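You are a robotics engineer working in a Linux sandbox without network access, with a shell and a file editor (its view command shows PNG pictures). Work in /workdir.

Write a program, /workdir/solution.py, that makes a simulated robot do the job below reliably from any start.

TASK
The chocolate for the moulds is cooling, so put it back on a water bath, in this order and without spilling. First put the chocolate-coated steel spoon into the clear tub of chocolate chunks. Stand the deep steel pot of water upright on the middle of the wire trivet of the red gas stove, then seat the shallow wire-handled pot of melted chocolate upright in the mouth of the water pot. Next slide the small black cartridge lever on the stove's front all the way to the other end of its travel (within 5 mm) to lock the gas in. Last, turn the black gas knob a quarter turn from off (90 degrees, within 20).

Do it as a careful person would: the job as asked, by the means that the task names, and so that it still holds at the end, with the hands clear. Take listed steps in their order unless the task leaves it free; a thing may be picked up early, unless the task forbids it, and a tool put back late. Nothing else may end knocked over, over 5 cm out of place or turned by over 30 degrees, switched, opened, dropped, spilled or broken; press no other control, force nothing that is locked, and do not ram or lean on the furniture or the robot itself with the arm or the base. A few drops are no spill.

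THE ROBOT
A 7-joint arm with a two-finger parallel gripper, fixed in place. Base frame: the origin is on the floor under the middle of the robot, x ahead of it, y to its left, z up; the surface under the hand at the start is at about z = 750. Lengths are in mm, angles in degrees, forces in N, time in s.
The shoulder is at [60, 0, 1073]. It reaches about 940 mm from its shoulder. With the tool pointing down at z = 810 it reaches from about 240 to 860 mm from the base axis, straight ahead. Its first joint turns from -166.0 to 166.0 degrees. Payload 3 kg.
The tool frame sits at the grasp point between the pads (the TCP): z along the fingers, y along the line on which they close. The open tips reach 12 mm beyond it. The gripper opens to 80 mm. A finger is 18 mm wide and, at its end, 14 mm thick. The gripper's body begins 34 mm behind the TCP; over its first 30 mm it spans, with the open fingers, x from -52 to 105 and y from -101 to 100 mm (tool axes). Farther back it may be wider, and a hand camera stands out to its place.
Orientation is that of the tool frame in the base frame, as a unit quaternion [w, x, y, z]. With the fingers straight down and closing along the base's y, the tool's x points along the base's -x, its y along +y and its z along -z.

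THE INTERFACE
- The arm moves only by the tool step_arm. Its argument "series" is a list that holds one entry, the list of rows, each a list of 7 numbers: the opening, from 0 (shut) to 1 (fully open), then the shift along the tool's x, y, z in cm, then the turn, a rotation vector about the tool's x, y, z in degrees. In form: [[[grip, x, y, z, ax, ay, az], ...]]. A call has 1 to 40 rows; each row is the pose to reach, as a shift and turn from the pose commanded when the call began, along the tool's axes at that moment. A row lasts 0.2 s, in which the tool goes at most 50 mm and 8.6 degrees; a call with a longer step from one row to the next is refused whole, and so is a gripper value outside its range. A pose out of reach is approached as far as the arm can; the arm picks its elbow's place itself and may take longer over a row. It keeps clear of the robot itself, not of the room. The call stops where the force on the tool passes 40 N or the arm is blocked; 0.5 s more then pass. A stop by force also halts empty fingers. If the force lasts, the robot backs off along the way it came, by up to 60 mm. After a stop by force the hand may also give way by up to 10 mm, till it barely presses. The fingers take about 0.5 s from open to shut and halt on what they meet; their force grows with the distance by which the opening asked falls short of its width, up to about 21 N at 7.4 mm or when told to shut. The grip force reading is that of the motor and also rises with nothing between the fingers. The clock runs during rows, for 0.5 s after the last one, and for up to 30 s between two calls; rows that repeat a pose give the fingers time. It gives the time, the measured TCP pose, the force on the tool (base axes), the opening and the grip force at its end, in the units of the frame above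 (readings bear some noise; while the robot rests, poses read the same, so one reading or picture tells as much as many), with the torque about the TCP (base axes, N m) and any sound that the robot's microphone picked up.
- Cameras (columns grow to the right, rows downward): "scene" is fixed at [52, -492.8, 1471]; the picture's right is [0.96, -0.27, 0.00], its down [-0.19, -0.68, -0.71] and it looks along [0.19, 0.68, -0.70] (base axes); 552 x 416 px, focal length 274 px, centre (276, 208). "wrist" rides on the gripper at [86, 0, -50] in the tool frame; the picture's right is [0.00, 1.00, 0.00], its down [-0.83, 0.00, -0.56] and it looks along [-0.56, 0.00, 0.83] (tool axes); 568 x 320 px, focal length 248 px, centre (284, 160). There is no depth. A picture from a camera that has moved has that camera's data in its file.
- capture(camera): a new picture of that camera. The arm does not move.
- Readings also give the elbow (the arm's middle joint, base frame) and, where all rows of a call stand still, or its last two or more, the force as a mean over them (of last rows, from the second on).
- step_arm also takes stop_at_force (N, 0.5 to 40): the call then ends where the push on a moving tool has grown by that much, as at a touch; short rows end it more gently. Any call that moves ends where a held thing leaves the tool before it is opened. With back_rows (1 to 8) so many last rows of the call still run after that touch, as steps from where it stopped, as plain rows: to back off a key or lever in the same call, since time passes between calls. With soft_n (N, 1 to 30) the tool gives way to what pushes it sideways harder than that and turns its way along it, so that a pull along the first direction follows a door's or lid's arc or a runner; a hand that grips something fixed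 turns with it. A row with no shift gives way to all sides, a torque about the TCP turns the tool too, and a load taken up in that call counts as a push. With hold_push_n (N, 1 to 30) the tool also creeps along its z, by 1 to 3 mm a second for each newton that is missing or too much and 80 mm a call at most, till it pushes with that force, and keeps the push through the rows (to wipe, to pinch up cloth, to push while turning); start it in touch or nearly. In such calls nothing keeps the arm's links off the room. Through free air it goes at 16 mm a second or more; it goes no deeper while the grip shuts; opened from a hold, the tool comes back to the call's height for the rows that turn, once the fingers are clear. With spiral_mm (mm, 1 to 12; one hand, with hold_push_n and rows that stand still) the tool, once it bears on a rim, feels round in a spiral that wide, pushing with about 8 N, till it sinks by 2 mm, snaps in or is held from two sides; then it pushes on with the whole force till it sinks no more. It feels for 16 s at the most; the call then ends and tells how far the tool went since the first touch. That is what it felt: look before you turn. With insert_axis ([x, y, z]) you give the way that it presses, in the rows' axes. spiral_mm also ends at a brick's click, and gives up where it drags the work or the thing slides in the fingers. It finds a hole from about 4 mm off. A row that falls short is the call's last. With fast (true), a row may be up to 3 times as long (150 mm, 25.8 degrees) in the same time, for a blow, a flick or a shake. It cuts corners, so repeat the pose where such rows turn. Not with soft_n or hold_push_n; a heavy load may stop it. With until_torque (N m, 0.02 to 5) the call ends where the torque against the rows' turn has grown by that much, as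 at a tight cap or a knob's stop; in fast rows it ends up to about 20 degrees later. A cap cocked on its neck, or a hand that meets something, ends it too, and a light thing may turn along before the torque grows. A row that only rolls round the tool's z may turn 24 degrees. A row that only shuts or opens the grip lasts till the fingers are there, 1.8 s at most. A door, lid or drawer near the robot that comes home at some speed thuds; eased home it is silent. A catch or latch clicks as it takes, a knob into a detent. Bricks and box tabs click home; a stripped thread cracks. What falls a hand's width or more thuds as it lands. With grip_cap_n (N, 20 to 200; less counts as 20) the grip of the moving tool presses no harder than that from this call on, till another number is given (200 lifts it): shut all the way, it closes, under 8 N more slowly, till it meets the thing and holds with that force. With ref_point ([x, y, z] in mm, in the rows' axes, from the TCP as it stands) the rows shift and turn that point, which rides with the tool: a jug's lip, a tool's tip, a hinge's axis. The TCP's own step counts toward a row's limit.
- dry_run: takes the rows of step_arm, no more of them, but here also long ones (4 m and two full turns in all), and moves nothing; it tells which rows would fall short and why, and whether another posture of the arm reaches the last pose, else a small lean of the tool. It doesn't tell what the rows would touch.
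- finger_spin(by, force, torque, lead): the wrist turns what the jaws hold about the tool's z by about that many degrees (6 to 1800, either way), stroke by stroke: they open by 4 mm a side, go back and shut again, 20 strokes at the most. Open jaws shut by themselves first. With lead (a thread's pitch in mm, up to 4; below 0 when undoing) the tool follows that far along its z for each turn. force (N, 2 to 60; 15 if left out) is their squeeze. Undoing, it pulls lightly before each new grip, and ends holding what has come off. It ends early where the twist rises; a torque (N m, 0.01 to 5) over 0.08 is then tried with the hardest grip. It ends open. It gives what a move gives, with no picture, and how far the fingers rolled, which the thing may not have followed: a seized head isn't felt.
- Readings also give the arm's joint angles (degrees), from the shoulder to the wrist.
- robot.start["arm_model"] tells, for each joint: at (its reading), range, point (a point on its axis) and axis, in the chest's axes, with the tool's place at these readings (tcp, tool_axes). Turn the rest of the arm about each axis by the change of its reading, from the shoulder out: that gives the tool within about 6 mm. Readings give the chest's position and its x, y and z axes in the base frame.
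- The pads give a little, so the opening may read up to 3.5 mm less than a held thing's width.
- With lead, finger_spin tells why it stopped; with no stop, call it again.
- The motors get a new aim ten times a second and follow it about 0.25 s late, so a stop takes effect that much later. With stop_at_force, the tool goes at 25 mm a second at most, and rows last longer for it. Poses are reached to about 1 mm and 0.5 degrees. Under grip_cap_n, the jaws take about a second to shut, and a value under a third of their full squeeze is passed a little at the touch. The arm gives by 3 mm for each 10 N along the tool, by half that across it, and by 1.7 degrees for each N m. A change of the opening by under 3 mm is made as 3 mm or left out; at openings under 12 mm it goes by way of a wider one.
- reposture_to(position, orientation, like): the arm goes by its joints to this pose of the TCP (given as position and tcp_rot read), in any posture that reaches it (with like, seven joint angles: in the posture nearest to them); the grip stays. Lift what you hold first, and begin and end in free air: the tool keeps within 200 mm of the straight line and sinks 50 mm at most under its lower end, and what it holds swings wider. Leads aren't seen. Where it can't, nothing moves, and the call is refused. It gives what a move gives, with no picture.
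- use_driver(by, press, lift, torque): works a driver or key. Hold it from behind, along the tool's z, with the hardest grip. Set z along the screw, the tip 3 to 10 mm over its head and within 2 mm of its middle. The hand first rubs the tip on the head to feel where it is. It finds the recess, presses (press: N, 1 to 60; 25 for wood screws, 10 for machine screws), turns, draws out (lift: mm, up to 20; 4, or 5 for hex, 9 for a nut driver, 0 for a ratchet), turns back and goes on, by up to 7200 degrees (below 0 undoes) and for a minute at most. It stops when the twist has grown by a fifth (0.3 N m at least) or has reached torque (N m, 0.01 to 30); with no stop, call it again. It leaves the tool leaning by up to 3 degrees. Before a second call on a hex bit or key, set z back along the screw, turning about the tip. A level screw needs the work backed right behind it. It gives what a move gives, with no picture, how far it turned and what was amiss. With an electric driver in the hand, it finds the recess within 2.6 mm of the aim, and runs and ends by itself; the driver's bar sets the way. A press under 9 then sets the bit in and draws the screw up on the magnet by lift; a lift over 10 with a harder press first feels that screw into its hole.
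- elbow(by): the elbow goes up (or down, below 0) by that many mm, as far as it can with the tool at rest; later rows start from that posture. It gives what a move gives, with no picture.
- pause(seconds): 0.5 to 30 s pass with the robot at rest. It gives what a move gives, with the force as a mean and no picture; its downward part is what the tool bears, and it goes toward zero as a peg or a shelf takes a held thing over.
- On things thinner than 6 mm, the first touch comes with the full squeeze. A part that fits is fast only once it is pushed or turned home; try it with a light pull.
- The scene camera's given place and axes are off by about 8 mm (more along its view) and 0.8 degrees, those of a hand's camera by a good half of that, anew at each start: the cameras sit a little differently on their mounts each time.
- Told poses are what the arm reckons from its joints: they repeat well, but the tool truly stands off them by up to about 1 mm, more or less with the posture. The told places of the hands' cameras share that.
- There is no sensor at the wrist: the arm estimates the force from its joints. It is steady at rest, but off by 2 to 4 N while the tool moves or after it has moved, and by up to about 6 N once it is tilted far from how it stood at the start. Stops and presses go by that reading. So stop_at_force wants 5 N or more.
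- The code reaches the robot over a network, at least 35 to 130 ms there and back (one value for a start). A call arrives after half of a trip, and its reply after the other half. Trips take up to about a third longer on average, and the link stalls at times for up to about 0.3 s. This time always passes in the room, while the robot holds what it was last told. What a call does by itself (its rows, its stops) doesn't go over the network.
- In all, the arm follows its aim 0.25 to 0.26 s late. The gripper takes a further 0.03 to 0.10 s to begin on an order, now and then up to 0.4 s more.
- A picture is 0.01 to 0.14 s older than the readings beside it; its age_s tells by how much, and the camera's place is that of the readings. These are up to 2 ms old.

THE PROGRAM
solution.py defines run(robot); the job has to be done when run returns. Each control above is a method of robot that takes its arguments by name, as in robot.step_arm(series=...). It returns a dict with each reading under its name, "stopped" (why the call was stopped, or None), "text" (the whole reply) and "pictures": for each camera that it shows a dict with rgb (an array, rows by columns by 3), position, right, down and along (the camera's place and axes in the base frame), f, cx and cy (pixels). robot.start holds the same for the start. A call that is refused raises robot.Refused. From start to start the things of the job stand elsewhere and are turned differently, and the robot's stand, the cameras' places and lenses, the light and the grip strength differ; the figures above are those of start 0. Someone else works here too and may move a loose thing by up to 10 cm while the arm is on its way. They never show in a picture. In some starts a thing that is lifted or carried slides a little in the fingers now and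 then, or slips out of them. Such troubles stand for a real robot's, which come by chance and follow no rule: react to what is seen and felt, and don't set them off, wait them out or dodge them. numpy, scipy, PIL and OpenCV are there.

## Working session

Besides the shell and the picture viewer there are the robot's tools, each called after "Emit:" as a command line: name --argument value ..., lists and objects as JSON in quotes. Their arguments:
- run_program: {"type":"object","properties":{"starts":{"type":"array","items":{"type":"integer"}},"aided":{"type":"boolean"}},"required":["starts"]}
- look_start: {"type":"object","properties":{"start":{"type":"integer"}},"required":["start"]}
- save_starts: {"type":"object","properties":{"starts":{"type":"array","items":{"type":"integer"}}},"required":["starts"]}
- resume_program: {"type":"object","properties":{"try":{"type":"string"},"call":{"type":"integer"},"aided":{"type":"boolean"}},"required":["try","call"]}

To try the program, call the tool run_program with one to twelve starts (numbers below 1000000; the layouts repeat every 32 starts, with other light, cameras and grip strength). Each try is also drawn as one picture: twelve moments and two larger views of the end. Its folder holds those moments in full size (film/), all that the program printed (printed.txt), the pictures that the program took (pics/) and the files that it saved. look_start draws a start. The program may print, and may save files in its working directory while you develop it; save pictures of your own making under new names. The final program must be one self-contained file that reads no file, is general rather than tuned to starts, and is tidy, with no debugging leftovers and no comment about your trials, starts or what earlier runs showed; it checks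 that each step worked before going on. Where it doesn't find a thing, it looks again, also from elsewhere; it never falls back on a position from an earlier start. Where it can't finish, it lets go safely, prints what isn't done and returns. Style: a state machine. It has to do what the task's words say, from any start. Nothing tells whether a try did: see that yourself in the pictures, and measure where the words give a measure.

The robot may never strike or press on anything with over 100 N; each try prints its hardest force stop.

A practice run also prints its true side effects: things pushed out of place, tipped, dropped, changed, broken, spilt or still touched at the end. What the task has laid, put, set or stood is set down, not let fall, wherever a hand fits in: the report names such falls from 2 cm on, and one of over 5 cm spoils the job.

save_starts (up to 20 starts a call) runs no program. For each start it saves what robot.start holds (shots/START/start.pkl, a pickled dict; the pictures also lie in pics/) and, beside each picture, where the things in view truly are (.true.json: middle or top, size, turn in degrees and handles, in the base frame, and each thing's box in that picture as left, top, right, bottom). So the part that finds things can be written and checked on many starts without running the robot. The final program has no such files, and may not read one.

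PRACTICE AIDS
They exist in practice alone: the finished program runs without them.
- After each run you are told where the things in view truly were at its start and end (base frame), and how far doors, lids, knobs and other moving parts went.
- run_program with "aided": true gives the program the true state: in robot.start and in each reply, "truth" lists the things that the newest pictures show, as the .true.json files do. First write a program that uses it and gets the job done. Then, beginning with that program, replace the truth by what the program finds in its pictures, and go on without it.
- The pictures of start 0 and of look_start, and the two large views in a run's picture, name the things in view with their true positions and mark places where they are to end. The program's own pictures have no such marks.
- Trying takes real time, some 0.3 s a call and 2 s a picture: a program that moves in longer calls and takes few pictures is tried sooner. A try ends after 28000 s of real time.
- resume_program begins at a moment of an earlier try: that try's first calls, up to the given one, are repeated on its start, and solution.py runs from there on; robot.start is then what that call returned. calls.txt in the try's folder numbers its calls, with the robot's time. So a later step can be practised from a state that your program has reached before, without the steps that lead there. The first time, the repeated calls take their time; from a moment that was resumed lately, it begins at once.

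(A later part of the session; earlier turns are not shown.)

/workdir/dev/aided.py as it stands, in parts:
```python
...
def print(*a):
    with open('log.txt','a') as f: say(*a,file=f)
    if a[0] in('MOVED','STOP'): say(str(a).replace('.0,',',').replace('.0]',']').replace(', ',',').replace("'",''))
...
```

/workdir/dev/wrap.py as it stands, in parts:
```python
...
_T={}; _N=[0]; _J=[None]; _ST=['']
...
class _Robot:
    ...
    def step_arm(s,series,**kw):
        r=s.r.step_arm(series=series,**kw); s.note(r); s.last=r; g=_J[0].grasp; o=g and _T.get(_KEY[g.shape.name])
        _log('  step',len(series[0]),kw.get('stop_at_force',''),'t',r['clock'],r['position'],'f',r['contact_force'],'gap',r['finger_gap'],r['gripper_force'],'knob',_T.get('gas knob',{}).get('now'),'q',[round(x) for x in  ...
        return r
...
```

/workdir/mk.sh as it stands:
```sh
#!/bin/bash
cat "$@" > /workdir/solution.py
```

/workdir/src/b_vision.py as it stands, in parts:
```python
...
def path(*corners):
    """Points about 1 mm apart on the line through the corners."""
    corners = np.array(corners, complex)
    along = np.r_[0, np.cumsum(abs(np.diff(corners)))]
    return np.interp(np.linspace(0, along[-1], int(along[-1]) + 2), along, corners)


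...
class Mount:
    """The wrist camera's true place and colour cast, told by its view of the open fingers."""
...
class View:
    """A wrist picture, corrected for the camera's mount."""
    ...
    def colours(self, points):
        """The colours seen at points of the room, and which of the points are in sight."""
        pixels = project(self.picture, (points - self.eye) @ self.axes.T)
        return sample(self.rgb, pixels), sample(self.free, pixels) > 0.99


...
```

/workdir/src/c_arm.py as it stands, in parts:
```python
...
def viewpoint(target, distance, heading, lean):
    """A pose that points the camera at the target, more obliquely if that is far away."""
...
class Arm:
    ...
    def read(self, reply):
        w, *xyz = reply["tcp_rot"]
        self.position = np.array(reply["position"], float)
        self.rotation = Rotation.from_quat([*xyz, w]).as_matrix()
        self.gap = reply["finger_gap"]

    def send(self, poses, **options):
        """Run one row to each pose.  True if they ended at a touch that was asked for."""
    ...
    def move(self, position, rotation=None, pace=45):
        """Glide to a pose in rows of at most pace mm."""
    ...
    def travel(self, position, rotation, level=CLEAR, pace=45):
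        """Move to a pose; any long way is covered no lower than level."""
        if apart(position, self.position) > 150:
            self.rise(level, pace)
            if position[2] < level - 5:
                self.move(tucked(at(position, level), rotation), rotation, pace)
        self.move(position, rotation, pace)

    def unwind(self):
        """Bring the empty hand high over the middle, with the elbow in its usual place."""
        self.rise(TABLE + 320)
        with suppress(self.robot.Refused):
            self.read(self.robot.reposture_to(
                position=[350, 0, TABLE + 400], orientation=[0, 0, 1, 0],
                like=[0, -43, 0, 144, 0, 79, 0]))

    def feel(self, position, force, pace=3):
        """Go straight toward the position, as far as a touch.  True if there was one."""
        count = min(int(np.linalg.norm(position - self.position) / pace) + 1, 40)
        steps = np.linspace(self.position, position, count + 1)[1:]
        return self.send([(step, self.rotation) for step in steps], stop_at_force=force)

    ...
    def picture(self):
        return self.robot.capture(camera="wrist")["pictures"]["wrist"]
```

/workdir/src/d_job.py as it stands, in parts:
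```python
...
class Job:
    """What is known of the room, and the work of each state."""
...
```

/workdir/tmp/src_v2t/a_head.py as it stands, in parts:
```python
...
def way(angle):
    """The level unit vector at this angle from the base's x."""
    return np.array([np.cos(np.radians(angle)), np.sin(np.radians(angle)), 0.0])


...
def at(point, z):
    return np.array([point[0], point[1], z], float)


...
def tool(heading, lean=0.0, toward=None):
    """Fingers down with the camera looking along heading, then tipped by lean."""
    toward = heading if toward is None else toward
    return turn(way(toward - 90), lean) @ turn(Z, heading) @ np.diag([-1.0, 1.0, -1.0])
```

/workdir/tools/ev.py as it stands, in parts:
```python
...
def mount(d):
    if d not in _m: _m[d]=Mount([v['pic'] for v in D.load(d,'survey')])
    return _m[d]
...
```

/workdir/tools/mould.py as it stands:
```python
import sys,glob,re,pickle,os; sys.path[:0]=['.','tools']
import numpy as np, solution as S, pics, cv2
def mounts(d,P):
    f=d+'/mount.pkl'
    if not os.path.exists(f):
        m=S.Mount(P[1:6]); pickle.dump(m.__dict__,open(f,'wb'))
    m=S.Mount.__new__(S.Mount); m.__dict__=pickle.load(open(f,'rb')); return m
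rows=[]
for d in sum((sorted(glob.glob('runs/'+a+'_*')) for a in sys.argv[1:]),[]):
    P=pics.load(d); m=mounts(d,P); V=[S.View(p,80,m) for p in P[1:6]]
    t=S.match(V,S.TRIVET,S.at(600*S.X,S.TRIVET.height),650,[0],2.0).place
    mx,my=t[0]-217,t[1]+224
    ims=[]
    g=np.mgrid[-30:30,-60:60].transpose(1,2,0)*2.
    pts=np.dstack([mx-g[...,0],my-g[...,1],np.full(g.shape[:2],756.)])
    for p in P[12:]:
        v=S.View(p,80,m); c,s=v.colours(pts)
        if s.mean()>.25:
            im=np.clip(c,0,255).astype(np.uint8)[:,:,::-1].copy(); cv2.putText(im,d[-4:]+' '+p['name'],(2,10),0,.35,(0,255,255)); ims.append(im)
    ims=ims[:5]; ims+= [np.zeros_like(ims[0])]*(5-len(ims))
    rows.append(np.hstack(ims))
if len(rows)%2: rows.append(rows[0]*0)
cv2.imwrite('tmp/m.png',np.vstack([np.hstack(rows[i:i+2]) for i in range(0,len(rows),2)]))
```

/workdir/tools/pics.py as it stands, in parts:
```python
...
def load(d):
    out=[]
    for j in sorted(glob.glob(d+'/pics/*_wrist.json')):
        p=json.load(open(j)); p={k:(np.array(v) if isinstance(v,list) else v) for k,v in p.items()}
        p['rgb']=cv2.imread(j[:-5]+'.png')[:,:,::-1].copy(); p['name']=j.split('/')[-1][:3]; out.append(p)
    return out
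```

Emit:
run_program --starts '[6323,5717,5515,4000,4202,4404]' --aided true

```text
start 6323: the program ran to its end; ended at 274 s after 144 calls; force stops 0; side effects: none; picture: runs/041_start6323/film.png
truly, at the start (base frame, mm): dessert spoon middle [628.0, 149.0, 764.0], turned -89.0 degrees; chocolate chunk tub middle [844.0, 395.0, 794.0], turned -85.0 degrees; steel water pot middle [370.0, 142.0, 797.0], turned 31.0 degrees; stove trivet top [806.0, 51.0, 865.0], turned -90.0 degrees; melting pot middle [589.0, 442.0, 784.0], turned -100.0 degrees; water bath top [380.0, 126.0, 790.0], turned 53.0 degrees; cartridge lever middle [669.0, -113.0, 818.0], slid to 0.0 (shut 0.0, open 34.0); gas knob middle [669.0, -57.0, 798.0], turned to 0.0 degrees (shut 0.0, open 170.0); filled mould middle [589.0, 275.0, 753.0], turned 2.0 degrees; chopping board middle [608.0, -25.0, 754.0], turned -93.0 degrees
truly, at the end (base frame, mm): dessert spoon middle [843.0, 399.0, 825.0], turned -99.0 degrees; chocolate chunk tub middle [844.0, 395.0, 794.0], turned -85.0 degrees; steel water pot middle [810.0, 35.0, 912.0], turned -176.0 degrees; melting pot middle [776.0, 72.0, 946.0], turned -120.0 degrees; cartridge lever middle [669.0, -113.0, 784.0], slid to 34.0 (shut 0.0, open 34.0); gas knob middle [669.0, -57.0, 798.0], turned to 90.3 degrees (shut 0.0, open 170.0); chopping board middle [608.0, -25.0, 754.0], turned -93.0 degrees; cartridge cover middle [816.0, -110.0, 832.0], turned to -0.0 degrees (shut 0.0, open 100.0); wire trivet middle [812.0, 59.0, 853.0], turned -90.0 degrees; foil wrapper middle [668.0, -277.0, 751.0], its own corners [[619.0, -269.0, 751.0], [647.0, -322.0, 751.0], [717.0, -285.0, 750.0], [689.0, -232.0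, 751.0]], 100% lying open; foil wrapper middle [671.0, -283.0, 751.0], its own corners [[621.0, -287.0, 751.0], [660.0, -332.0, 751.0], [721.0, -280.0, 751.0], [681.0, -234.0, 751.0]], 100% lying open; foil wrapper middle [674.0, -285.0, 751.0], its own corners [[624.0, -283.0, 751.0], [658.0, -332.0, 751.0], [724.0, -288.0, 751.0], [690.0, -238.0, 751.0]], 100% lying open; portable gas stove middle [810.0, 23.0, 806.0], turned -91.0 degrees; gas cartridge middle [824.0, -100.0, 803.0], turned 89.0 degrees; label sheet middle [703.0, -316.0, 750.0], its own corners [[501.0, -172.0, 750.0], [507.0, -469.0, 751.0], [905.0, -460.0, 750.0], [899.0, -164.0, 750.0]], 100% lying open; filled mould middle [589.0, 275.0, 753.0], turned 2.0 degrees
truly, parts that move: cartridge lever slides from 0 (shut) to 34 (open) mm: 0 at the start, 0 to 34 on the way, 34 at the end; gas knob turns from 0 (shut) to 170 (open) degrees: 0 at the start, 0 to 90.3 on the way, 90.3 at the end; cartridge cover turns from 0 (shut) to 100 (open) degrees: -0 at the start, -0 to -0 on the way, -0 at the end
Done.

start 5717: the program ran to its end; ended at 275 s after 142 calls; force stops 0; side effects: none; picture: runs/041_start5717/film.png
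truly, at the start (base frame, mm): dessert spoon middle [628.0, 99.0, 764.0], turned -89.0 degrees; chocolate chunk tub middle [844.0, 345.0, 794.0], turned -85.0 degrees; steel water pot middle [362.0, -250.0, 797.0], turned -96.0 degrees; stove trivet top [806.0, 1.0, 865.0], turned -90.0 degrees; melting pot middle [589.0, 392.0, 784.0], turned -100.0 degrees; cartridge lever middle [669.0, -163.0, 818.0], slid to 0.0 (shut 0.0, open 34.0); gas knob middle [669.0, -107.0, 798.0], turned to 0.0 degrees (shut 0.0, open 170.0); chopping board middle [608.0, -75.0, 754.0], turned -93.0 degrees; wire trivet middle [812.0, 9.0, 853.0], turned -90.0 degrees; portable gas stove middle [810.0, -28.0, 806.0], turned -91.0 degrees; cartridge cover middle [817.0, -160.0, 832.0], turned to -0.0 degrees (shut 0.0, open 100.0); filled mould middle [589.0, 225.0, 753.0], turned 2.0 degrees; gas cartridge middle [824.0, -150.0, 802.0], turned -91.0 degrees
truly, at the end (base frame, mm): dessert spoon middle [839.0, 345.0, 825.0], turned -95.0 degrees; chocolate chunk tub middle [844.0, 345.0, 794.0], turned -85.0 degrees; steel water pot middle [810.0, -16.0, 912.0], turned 179.0 degrees; stove trivet top [806.0, 1.0, 865.0], turned -90.0 degrees; melting pot middle [778.0, 24.0, 947.0], turned -120.0 degrees; cartridge lever middle [669.0, -163.0, 784.0], slid to 34.0 (shut 0.0, open 34.0); gas knob middle [669.0, -107.0, 798.0], turned to 90.0 degrees (shut 0.0, open 170.0); chopping board middle [608.0, -75.0, 754.0], turned -93.0 degrees; cartridge cover middle [817.0, -160.0, 832.0], turned to -0.0 degrees (shut 0.0, open 100.0); foil wrapper middle [668.0, -327.0, 751.0], its own corners [[619.0, -319.0, 751.0], [647.0, -372.0, 751.0], [717.0, -335.0, 750.0], [689.0, -282.0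, 751.0]], 100% lying open; wire trivet middle [812.0, 9.0, 853.0], turned -90.0 degrees; foil wrapper middle [671.0, -333.0, 751.0], its own corners [[621.0, -337.0, 751.0], [660.0, -382.0, 751.0], [721.0, -330.0, 751.0], [681.0, -284.0, 751.0]], 100% lying open; foil wrapper middle [674.0, -335.0, 751.0], its own corners [[624.0, -333.0, 751.0], [658.0, -382.0, 751.0], [724.0, -338.0, 751.0], [690.0, -288.0, 751.0]], 100% lying open; portable gas stove middle [810.0, -28.0, 806.0], turned -91.0 degrees; label sheet middle [703.0, -366.0, 750.0], its own corners [[501.0, -222.0, 750.0], [507.0, -519.0, 751.0], [905.0, -510.0, 750.0], [899.0, -214.0, 750.0]], 100% lying open; filled mould middle [589.0, 225.0, 753.0], turned 2.0 degrees
truly, parts that move: cartridge lever slides from 0 (shut) to 34 (open) mm: 0 at the start, 0 to 34 on the way, 34 at the end; gas knob turns from 0 (shut) to 170 (open) degrees: 0 at the start, 0 to 90 on the way, 90 at the end; cartridge cover turns from 0 (shut) to 100 (open) degrees: -0 at the start, -0 to -0 on the way, -0 at the end
Done.

start 5515: the program ran to its end; ended at 266 s after 144 calls; force stops 0; side effects: none; picture: runs/041_start5515/film.png
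truly, at the start (base frame, mm): dessert spoon middle [628.0, 99.0, 764.0], turned -89.0 degrees; chocolate chunk tub middle [844.0, 345.0, 794.0], turned -85.0 degrees; steel water pot middle [318.0, -218.0, 797.0], turned 79.0 degrees; stove trivet top [806.0, 1.0, 865.0], turned -90.0 degrees; melting pot middle [589.0, 392.0, 784.0], turned -100.0 degrees; water bath top [336.0, -221.0, 790.0], turned 101.0 degrees; cartridge lever middle [669.0, -163.0, 818.0], slid to 0.0 (shut 0.0, open 34.0); gas knob middle [669.0, -107.0, 798.0], turned to 0.0 degrees (shut 0.0, open 170.0); filled mould middle [589.0, 225.0, 753.0], turned 2.0 degrees
truly, at the end (base frame, mm): dessert spoon middle [842.0, 348.0, 825.0], turned -97.0 degrees; chocolate chunk tub middle [844.0, 345.0, 794.0], turned -85.0 degrees; steel water pot middle [807.0, 19.0, 912.0], turned 7.0 degrees; melting pot middle [776.0, 18.0, 946.0], turned -119.0 degrees; cartridge lever middle [669.0, -163.0, 784.0], slid to 34.0 (shut 0.0, open 34.0); gas knob middle [669.0, -107.0, 798.0], turned to 89.9 degrees (shut 0.0, open 170.0); chopping board middle [608.0, -75.0, 754.0], turned -93.0 degrees; cartridge cover middle [816.0, -160.0, 832.0], turned to -0.0 degrees (shut 0.0, open 100.0); foil wrapper middle [668.0, -327.0, 751.0], its own corners [[619.0, -319.0, 751.0], [647.0, -372.0, 751.0], [717.0, -335.0, 750.0], [689.0, -282.0, 751.0]], 100% lying open; wire trivet middle [812.0, 9.0, 853.0], turned -90.0 degrees; foil wrapper middle [671.0, -333.0, 751.0], its own corners [[621.0, -337.0, 751.0], [660.0, -382.0, 751.0], [721.0, -330.0, 751.0], [681.0, -284.0, 751.0]], 100% lying open; foil wrapper middle [674.0, -335.0, 751.0], its own corners [[624.0, -333.0, 751.0], [658.0, -382.0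, 751.0], [724.0, -338.0, 751.0], [690.0, -288.0, 751.0]], 100% lying open; portable gas stove middle [810.0, -28.0, 806.0], turned -91.0 degrees; gas cartridge middle [824.0, -150.0, 803.0], turned 89.0 degrees; label sheet middle [703.0, -366.0, 750.0], its own corners [[501.0, -222.0, 750.0], [507.0, -519.0, 751.0], [905.0, -510.0, 750.0], [899.0, -214.0, 750.0]], 100% lying open; filled mould middle [589.0, 225.0, 753.0], turned 2.0 degrees
truly, parts that move: cartridge lever slides from 0 (shut) to 34 (open) mm: 0 at the start, 0 to 34 on the way, 34 at the end; gas knob turns from 0 (shut) to 170 (open) degrees: 0 at the start, 0 to 89.9 on the way, 89.9 at the end; cartridge cover turns from 0 (shut) to 100 (open) degrees: -0 at the start, -0 to -0 on the way, -0 at the end
Done.

start 4000: the program ran to its end; ended at 278 s after 144 calls; force stops 0; side effects: none; picture: runs/041_start4000/film.png
truly, at the start (base frame, mm): dessert spoon middle [628.0, 99.0, 764.0], turned -89.0 degrees; chocolate chunk tub middle [844.0, 346.0, 794.0], turned -84.0 degrees; steel water pot middle [349.0, -246.0, 797.0], turned 167.0 degrees; stove trivet top [806.0, 1.0, 865.0], turned -90.0 degrees; melting pot middle [588.0, 393.0, 784.0], turned -100.0 degrees; water bath top [353.0, -228.0, 790.0], turned -171.0 degrees; cartridge lever middle [669.0, -163.0, 818.0], slid to 0.0 (shut 0.0, open 34.0); gas knob middle [669.0, -107.0, 798.0], turned to 0.0 degrees (shut 0.0, open 170.0); filled mould middle [589.0, 225.0, 753.0], turned 2.0 degrees
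truly, at the end (base frame, mm): dessert spoon middle [841.0, 348.0, 825.0], turned -98.0 degrees; chocolate chunk tub middle [844.0, 346.0, 794.0], turned -85.0 degrees; steel water pot middle [809.0, 21.0, 912.0], turned 1.0 degrees; melting pot middle [776.0, 24.0, 947.0], turned -121.0 degrees; cartridge lever middle [669.0, -163.0, 784.0], slid to 34.0 (shut 0.0, open 34.0); gas knob middle [669.0, -107.0, 798.0], turned to 90.0 degrees (shut 0.0, open 170.0); chopping board middle [608.0, -75.0, 754.0], turned -93.0 degrees; cartridge cover middle [816.0, -160.0, 832.0], turned to -0.0 degrees (shut 0.0, open 100.0); wire trivet middle [812.0, 10.0, 853.0], turned -90.0 degrees; foil wrapper middle [668.0, -327.0, 751.0], its own corners [[619.0, -319.0, 751.0], [647.0, -372.0, 751.0], [717.0, -335.0, 750.0], [689.0, -282.0, 751.0]], 100% lying open; foil wrapper middle [671.0, -333.0, 751.0], its own corners [[621.0, -337.0, 751.0], [661.0, -382.0, 751.0], [721.0, -329.0, 751.0], [681.0, -284.0, 751.0]], 100% lying open; foil wrapper middle [674.0, -335.0, 751.0], its own corners [[624.0, -333.0, 751.0], [658.0, -382.0, 751.0], [724.0, -337.0, 751.0], [690.0, -288.0, 751.0]], 100% lying open; portable gas stove middle [810.0, -27.0, 806.0], turned -91.0 degrees; gas cartridge middle [824.0, -150.0, 803.0], turned 89.0 degrees; label sheet middle [703.0, -366.0, 750.0], its own corners [[501.0, -222.0, 750.0], [507.0, -519.0, 751.0], [905.0, -510.0, 750.0], [899.0, -213.0, 750.0]], 100% lying open; filled mould middle [589.0, 225.0, 753.0], turned 2.0 degrees
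truly, parts that move: cartridge lever slides from 0 (shut) to 34 (open) mm: 0 at the start, 0 to 34 on the way, 34 at the end; gas knob turns from 0 (shut) to 170 (open) degrees: 0 at the start, 0 to 90 on the way, 90 at the end; cartridge cover turns from 0 (shut) to 100 (open) degrees: -0 at the start, -0 to -0 on the way, -0 at the end
Done.

start 4202: the program ran to its end; ended at 286 s after 144 calls; force stops 0; side effects: none; picture: runs/041_start4202/film.png
truly, at the start (base frame, mm): dessert spoon middle [678.0, -151.0, 764.0], turned -89.0 degrees; chocolate chunk tub middle [894.0, 95.0, 794.0], turned -85.0 degrees; steel water pot middle [303.0, -172.0, 797.0], turned -4.0 degrees; stove trivet top [856.0, -249.0, 865.0], turned -90.0 degrees; melting pot middle [639.0, 142.0, 784.0], turned -100.0 degrees; gas knob middle [719.0, -357.0, 798.0], turned to 0.0 degrees (shut 0.0, open 170.0)
truly, at the end (base frame, mm): dessert spoon middle [890.0, 98.0, 825.0], turned -96.0 degrees; chocolate chunk tub middle [894.0, 95.0, 794.0], turned -85.0 degrees; steel water pot middle [853.0, -264.0, 912.0], turned 161.0 degrees; stove trivet top [856.0, -249.0, 865.0], turned -90.0 degrees; melting pot middle [827.0, -227.0, 946.0], turned -121.0 degrees; cartridge lever middle [719.0, -413.0, 784.0], slid to 34.0 (shut 0.0, open 34.0); gas knob middle [719.0, -357.0, 798.0], turned to 90.2 degrees (shut 0.0, open 170.0); chopping board middle [658.0, -325.0, 754.0], turned -93.0 degrees; cartridge cover middle [867.0, -410.0, 832.0], turned to -0.0 degrees (shut 0.0, open 100.0); foil wrapper middle [718.0, -577.0, 751.0], its own corners [[668.0, -569.0, 751.0], [697.0, -622.0, 751.0], [767.0, -585.0, 750.0], [739.0, -532.0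, 751.0]], 100% lying open; wire trivet middle [862.0, -241.0, 853.0], turned -90.0 degrees; foil wrapper middle [721.0, -583.0, 751.0], its own corners [[671.0, -587.0, 751.0], [710.0, -632.0, 751.0], [771.0, -580.0, 751.0], [731.0, -534.0, 751.0]], 100% lying open; foil wrapper middle [724.0, -585.0, 751.0], its own corners [[674.0, -583.0, 751.0], [708.0, -632.0, 751.0], [774.0, -588.0, 751.0], [740.0, -538.0, 751.0]], 100% lying open; portable gas stove middle [860.0, -278.0, 806.0], turned -91.0 degrees; gas cartridge middle [874.0, -400.0, 803.0], turned 89.0 degrees; label sheet middle [753.0, -616.0, 750.0], its own corners [[551.0, -472.0, 750.0], [557.0, -769.0, 751.0], [955.0, -760.0, 750.0], [949.0, -464.0, 750.0]], 100% lying open
truly, parts that move: gas knob turns from 0 (shut) to 170 (open) degrees: 0 at the start, 0 to 90.2 on the way, 90.2 at the end; cartridge lever slides from 0 (shut) to 34 (open) mm: 0 at the start, 0 to 34 on the way, 34 at the end; cartridge cover turns from 0 (shut) to 100 (open) degrees: -0 at the start, -0 to -0 on the way, -0 at the end
Done.

start 4404: the program ran to its end; ended at 285 s after 144 calls; force stops 0; side effects: none; picture: runs/041_start4404/film.png
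truly, at the start (base frame, mm): dessert spoon middle [628.0, 99.0, 764.0], turned -89.0 degrees; chocolate chunk tub middle [844.0, 345.0, 794.0], turned -85.0 degrees; steel water pot middle [295.0, -179.0, 797.0], turned 163.0 degrees; stove trivet top [806.0, 1.0, 865.0], turned -90.0 degrees; melting pot middle [589.0, 392.0, 784.0], turned -100.0 degrees; water bath top [300.0, -161.0, 790.0], turned -175.0 degrees; cartridge lever middle [669.0, -163.0, 818.0], slid to 0.0 (shut 0.0, open 34.0); gas knob middle [669.0, -107.0, 798.0], turned to 0.0 degrees (shut 0.0, open 170.0); chopping board middle [608.0, -75.0, 754.0], turned -93.0 degrees; wire trivet middle [812.0, 9.0, 853.0], turned -90.0 degrees; cartridge cover middle [817.0, -160.0, 832.0], turned to -0.0 degrees (shut 0.0, open 100.0); portable gas stove middle [810.0, -28.0, 806.0], turned -91.0 degrees; gas cartridge middle [824.0, -150.0, 802.0], turned -91.0 degrees; foil wrapper middle [668.0, -327.0, 751.0], its own corners [[619.0, -319.0, 751.0], [647.0, -372.0, 751.0], [717.0, -335.0, 750.0], [689.0, -282.0, 751.0]], 100% lying open; foil wrapper middle [671.0, -333.0, 751.0], its own corners [[621.0, -337.0, 751.0], [660.0, -382.0, 751.0], [721.0, -330.0, 751.0], [681.0, -284.0, 751.0]], 100% lying open; foil wrapper middle [674.0, -335.0, 751.0], its own corners [[624.0, -333.0, 751.0], [658.0, -382.0, 751.0], [724.0, -338.0, 751.0], [690.0, -288.0, 751.0]], 100% lying open
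truly, at the end (base frame, mm): dessert spoon middle [839.0, 345.0, 824.0], turned -97.0 degrees; chocolate chunk tub middle [844.0, 345.0, 794.0], turned -85.0 degrees; steel water pot middle [812.0, 24.0, 912.0], turned 1.0 degrees; stove trivet top [806.0, 1.0, 865.0], turned -90.0 degrees; melting pot middle [779.0, 25.0, 946.0], turned -120.0 degrees; cartridge lever middle [669.0, -163.0, 784.0], slid to 34.0 (shut 0.0, open 34.0); gas knob middle [669.0, -107.0, 798.0], turned to 90.1 degrees (shut 0.0, open 170.0); chopping board middle [608.0, -75.0, 754.0], turned -93.0 degrees; cartridge cover middle [817.0, -160.0, 832.0], turned to -0.0 degrees (shut 0.0, open 100.0); foil wrapper middle [668.0, -327.0, 751.0], its own corners [[619.0, -319.0, 751.0], [647.0, -372.0, 751.0], [717.0, -335.0, 750.0], [689.0, -282.0, 751.0]], 100% lying open; wire trivet middle [812.0, 9.0, 853.0], turned -90.0 degrees; foil wrapper middle [671.0, -333.0, 751.0], its own corners [[621.0, -337.0, 751.0], [660.0, -382.0, 751.0], [721.0, -330.0, 751.0], [681.0, -284.0, 751.0]], 100% lying open; foil wrapper middle [674.0, -335.0, 751.0], its own corners [[624.0, -333.0, 751.0], [658.0, -382.0, 751.0], [724.0, -338.0, 751.0], [690.0, -288.0, 751.0]], 100% lying open; portable gas stove middle [810.0, -28.0, 806.0], turned -91.0 degrees; gas cartridge middle [824.0, -150.0, 803.0], turned 89.0 degrees; label sheet middle [703.0, -366.0, 750.0], its own corners [[501.0, -222.0, 750.0], [507.0, -519.0, 751.0], [905.0, -510.0, 750.0], [899.0, -214.0, 750.0]], 100% lying open
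truly, parts that move: cartridge lever slides from 0 (shut) to 34 (open) mm: 0 at the start, 0 to 34 on the way, 34 at the end; gas knob turns from 0 (shut) to 170 (open) degrees: 0 at the start, 0 to 90.1 on the way, 90.1 at the end; cartridge cover turns from 0 (shut) to 100 (open) degrees: -0 at the start, -0 to -0 on the way, -0 at the end
Done.
```

```bash
cd /workdir && for d in runs/041_*; do echo $d; grep "^  step" $d/log.txt | sed 's/ q \[[^]]*\]//' | awk '{for(i=1;i<=NF;i++) if($i=="gap" && $(i+2)>8 && $(i+2)!=last){ if (!(($(i+2)-last)^2<25)) print; last=$(i+2)} else if($i=="gap") last=$(i+2)}' | cut -c1-130; done | head -50; ./mk.sh src/*.py; python3 tools/mould.py 041
```

```text
runs/041_start4000
  step 4  t 70.8 [626.6,76.4,789.4] f [1,-0.2,0.5] gap 1.8 16.8 knob 0.0  
  step 5  t 125.2 [408,-242.3,814.2] f [-0.3,-1.9,5] gap 5.1 27.2 knob 0.0  
  step 5  t 205.7 [548.7,400.4,805.2] f [1.2,0,1.2] gap 35.7 26.9 knob 0.0  
  step 5  t 250.4 [605.4,-131.7,856.3] f [-1.1,-0.2,-1] gap 0.0 21.2 knob 0.0  
  step 5  t 271.6 [649.8,-107.5,799.5] f [1.3,-5.8,0.5] gap 9.0 16.1 knob 89.9  
runs/041_start4202
  step 4  t 74.8 [676.8,-174,790.3] f [-1.3,-0.1,1.4] gap 1.7 21.1 knob 0.0  
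  step 5  t 130.2 [359,-192.8,814.4] f [-1,-0.9,3.2] gap 4.8 41.3 knob 0.0  
  step 5  t 211.9 [595.9,149.5,804.3] f [-0.9,-0.4,2.5] gap 35.4 41.1 knob 0.0  
  step 5  t 257.0 [657.1,-384.1,855.6] f [-0.9,-0.2,1] gap 0.0 31.8 knob 0.0  
  step 5  t 279.5 [700.4,-356.8,800.3] f [-1.5,-1.6,4.7] gap 8.8 28.1 knob 90.2  
runs/041_start4404
  step 4  t 73.0 [624.2,78.3,790.9] f [2.8,0,-3.7] gap 1.8 22.4 knob 0.0  
  step 5  t 128.1 [356.1,-178.2,813.6] f [0,0.4,5.1] gap 5.1 43.0 knob 0.0  
  step 5  t 210.5 [546.2,399,804.9] f [1.5,-0.3,0.5] gap 35.4 43.1 knob 0.0  
  step 5  t 255.2 [609.3,-133.9,856.3] f [1,0.4,-1.1] gap 0.0 31.1 knob 0.0  
  step 5  t 278.5 [651.7,-106.7,800.7] f [1.6,-1.4,0] gap 9.0 29.4 knob 90.1  
runs/041_start5515
  step 4  t 70.6 [627.2,76,790.2] f [-1.2,1.2,-1.7] gap 1.8 22.7 knob 0.0  
  step 5  t 121.4 [324.3,-277.3,815.6] f [0.9,2.8,1.3] gap 4.8 43.6 knob 0.0  
  step 5  t 191.5 [546.6,399.4,804.9] f [-0.2,2.7,0.2] gap 35.4 43.9 knob 0.0  
  step 5  t 236.4 [606.9,-134,856.2] f [0,0.9,-1.5] gap 0.0 34.5 knob 0.0  
  step 5  t 259.4 [650.9,-106.4,800.1] f [-1.1,1.2,0.6] gap 8.8 29.3 knob 89.9  
runs/041_start5717
  step 4  t 73.7 [624.4,78.1,790] f [-0.3,0.2,0] gap 1.9 18.7 knob 0.0  
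  step 5  t 127.2 [338.8,-305.8,815] f [0,-0.6,3.6] gap 4.8 31.0 knob 0.0  
  step 5  t 200.2 [545.9,399.9,803.9] f [1,-0.3,0.2] gap 35.5 30.6 knob 0.0  
  step 5  t 245.6 [608.1,-132.9,855.9] f [0,-0.4,0.4] gap 0.0 24.4 knob 0.0  
  step 5  t 267.8 [650.8,-106.9,800.7] f [0.4,-0.5,0.5] gap 8.8 21.4 knob 90.0  
runs/041_start6323
  step 4  t 70.2 [625,126.4,791] f [0,0.7,0.1] gap 1.8 21.7 knob 0.0  
  step 5  t 124.5 [430,155.3,814.5] f [0.1,0.6,4.5] gap 4.8 42.1 knob 0.0  
  step 5  t 201.0 [547.9,449.4,805.1] f [-0.9,1.5,1.4] gap 35.4 41.9 knob 0.0  
  step 5  t 244.9 [610.6,-80.4,856.1] f [1.5,0.8,1.4] gap 0.0 32.6 knob 0.0  
  step 5  t 267.0 [653.8,-56.9,800] f [-0.2,-1.6,2.2] gap 8.8 29.4 knob 90.3  
```

View /workdir/tmp/m.png

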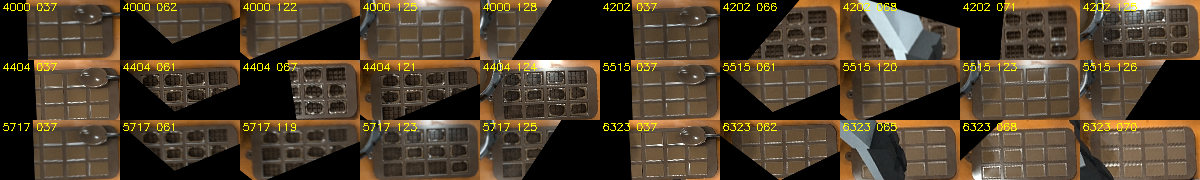

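```bash
cd /workdir && python3 - <<'EOF'
import sys; sys.path[:0]=['.','tools']
import cv2,pickle,numpy as np,solution as S,pics
ims=[]
for d,names in (('runs/041_start4404',('037','124')),('runs/041_start4202',('071','122'))):
    P=pics.load(d); m=S.Mount.__new__(S.Mount); m.__dict__=pickle.load(open(d+'/mount.pkl','rb'))
    mx,my=(589,225) if '4404' in d else (639,-25)
    for p in P:
        if p['name'] in names:
            g=np.mgrid[-200:200,-370:370].transpose(1,2,0)*.4
            pts=np.dstack([mx-g[...,0],my-g[...,1],np.full(g.shape[:2],756.)])
            c,s=S.View(p,80,m).colours(pts); ims.append(np.clip(c*1.3,0,255).astype(np.uint8)[:,:,::-1])
cv2.imwrite('tmp/m.png',np.vstack([np.hstack(ims[:2]),np.hstack(ims[2:4])]))
EOF
```

```text
(no output)
```

View /workdir/tmp/m.png

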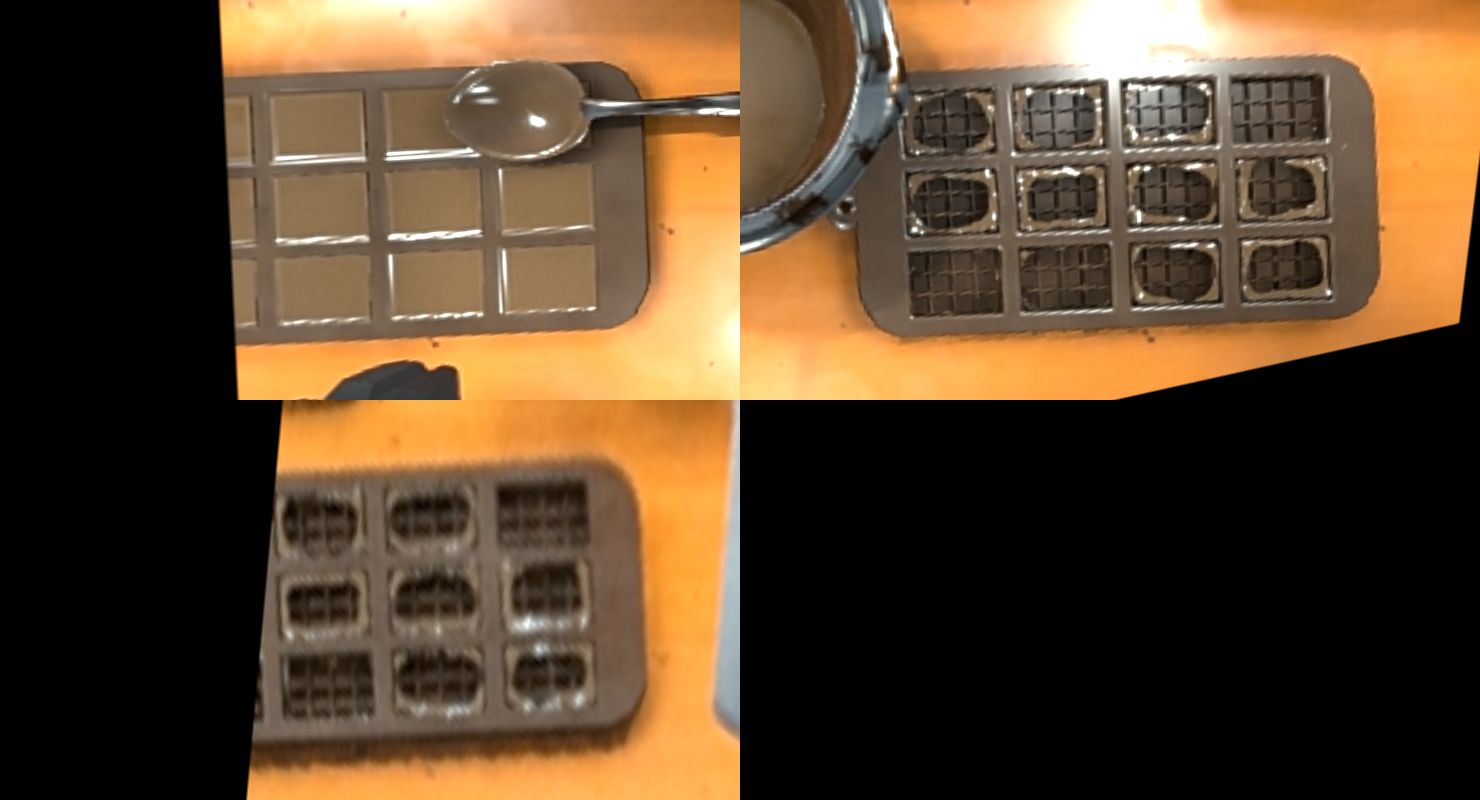

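```bash
cd /workdir && cat > dev/e14.py <<'EOF'

def run(robot):
    job=Job(_Robot(robot)); _J[0]=job; _ST[0]='lay'; arm=job.arm
    arm.unwind()
    tr=np.array(_T['dessert spoon']['centre'])
    sp=lambda:((np.array(_T['dessert spoon']['centre'])-at(tr,0)).tolist(),_T['dessert spoon']['yaw'],_T['dessert spoon']['tilt'])
    arm.opening=26; arm.travel(at(tr,900),tool(91,28,1)); arm.picture()
    p=at(tr,766)-2*way(91); rot=tool(91,28,1)
    pos=at(p+ALONG*way(91)-3*rot[:,2]-0.5*X,774.5)
    arm.move(pos+30*Z,rot); t=arm.feel(pos,8)
    arm.opening=PRE; arm.send([(pos,rot),(pos+DIP*rot[:,2],rot)],grip_cap_n=20); s0=sp(); g0=arm.gap; f0=arm.robot.last['contact_force']
    q=arm.position; R=arm.rotation
    rows=[[o/80,*((h*Z)@R/10).tolist(),0,0,0] for o,h in ROWS]
    r=arm.robot.step_arm(series=[rows]); arm.read(r); arm.opening=0; s1=sp(); gap=arm.gap
    arm.move(pos+170*Z,pace=18); s3=sp()
    print(t,g0,f0,s0,'gap',gap,arm.gap,np.round(s1[0][2]-arm.robot.last['position'][2]*0-r['position'][2],1),s1[2],s3[2])
    arm.move(*viewpoint(at(tr+[-20,80,0],756),260,60,-16)); arm.picture()
EOF
cat > tmp/par.py <<'EOF'

ALONG,PRE,DIP=-20,11,3.5
ROWS=[(PRE,4),(0,12),(0,20),(0,26)]
EOF
./mk.sh src/*.py dev/wrap.py tmp/par.py dev/e14.py
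```

```text
(no output)
```

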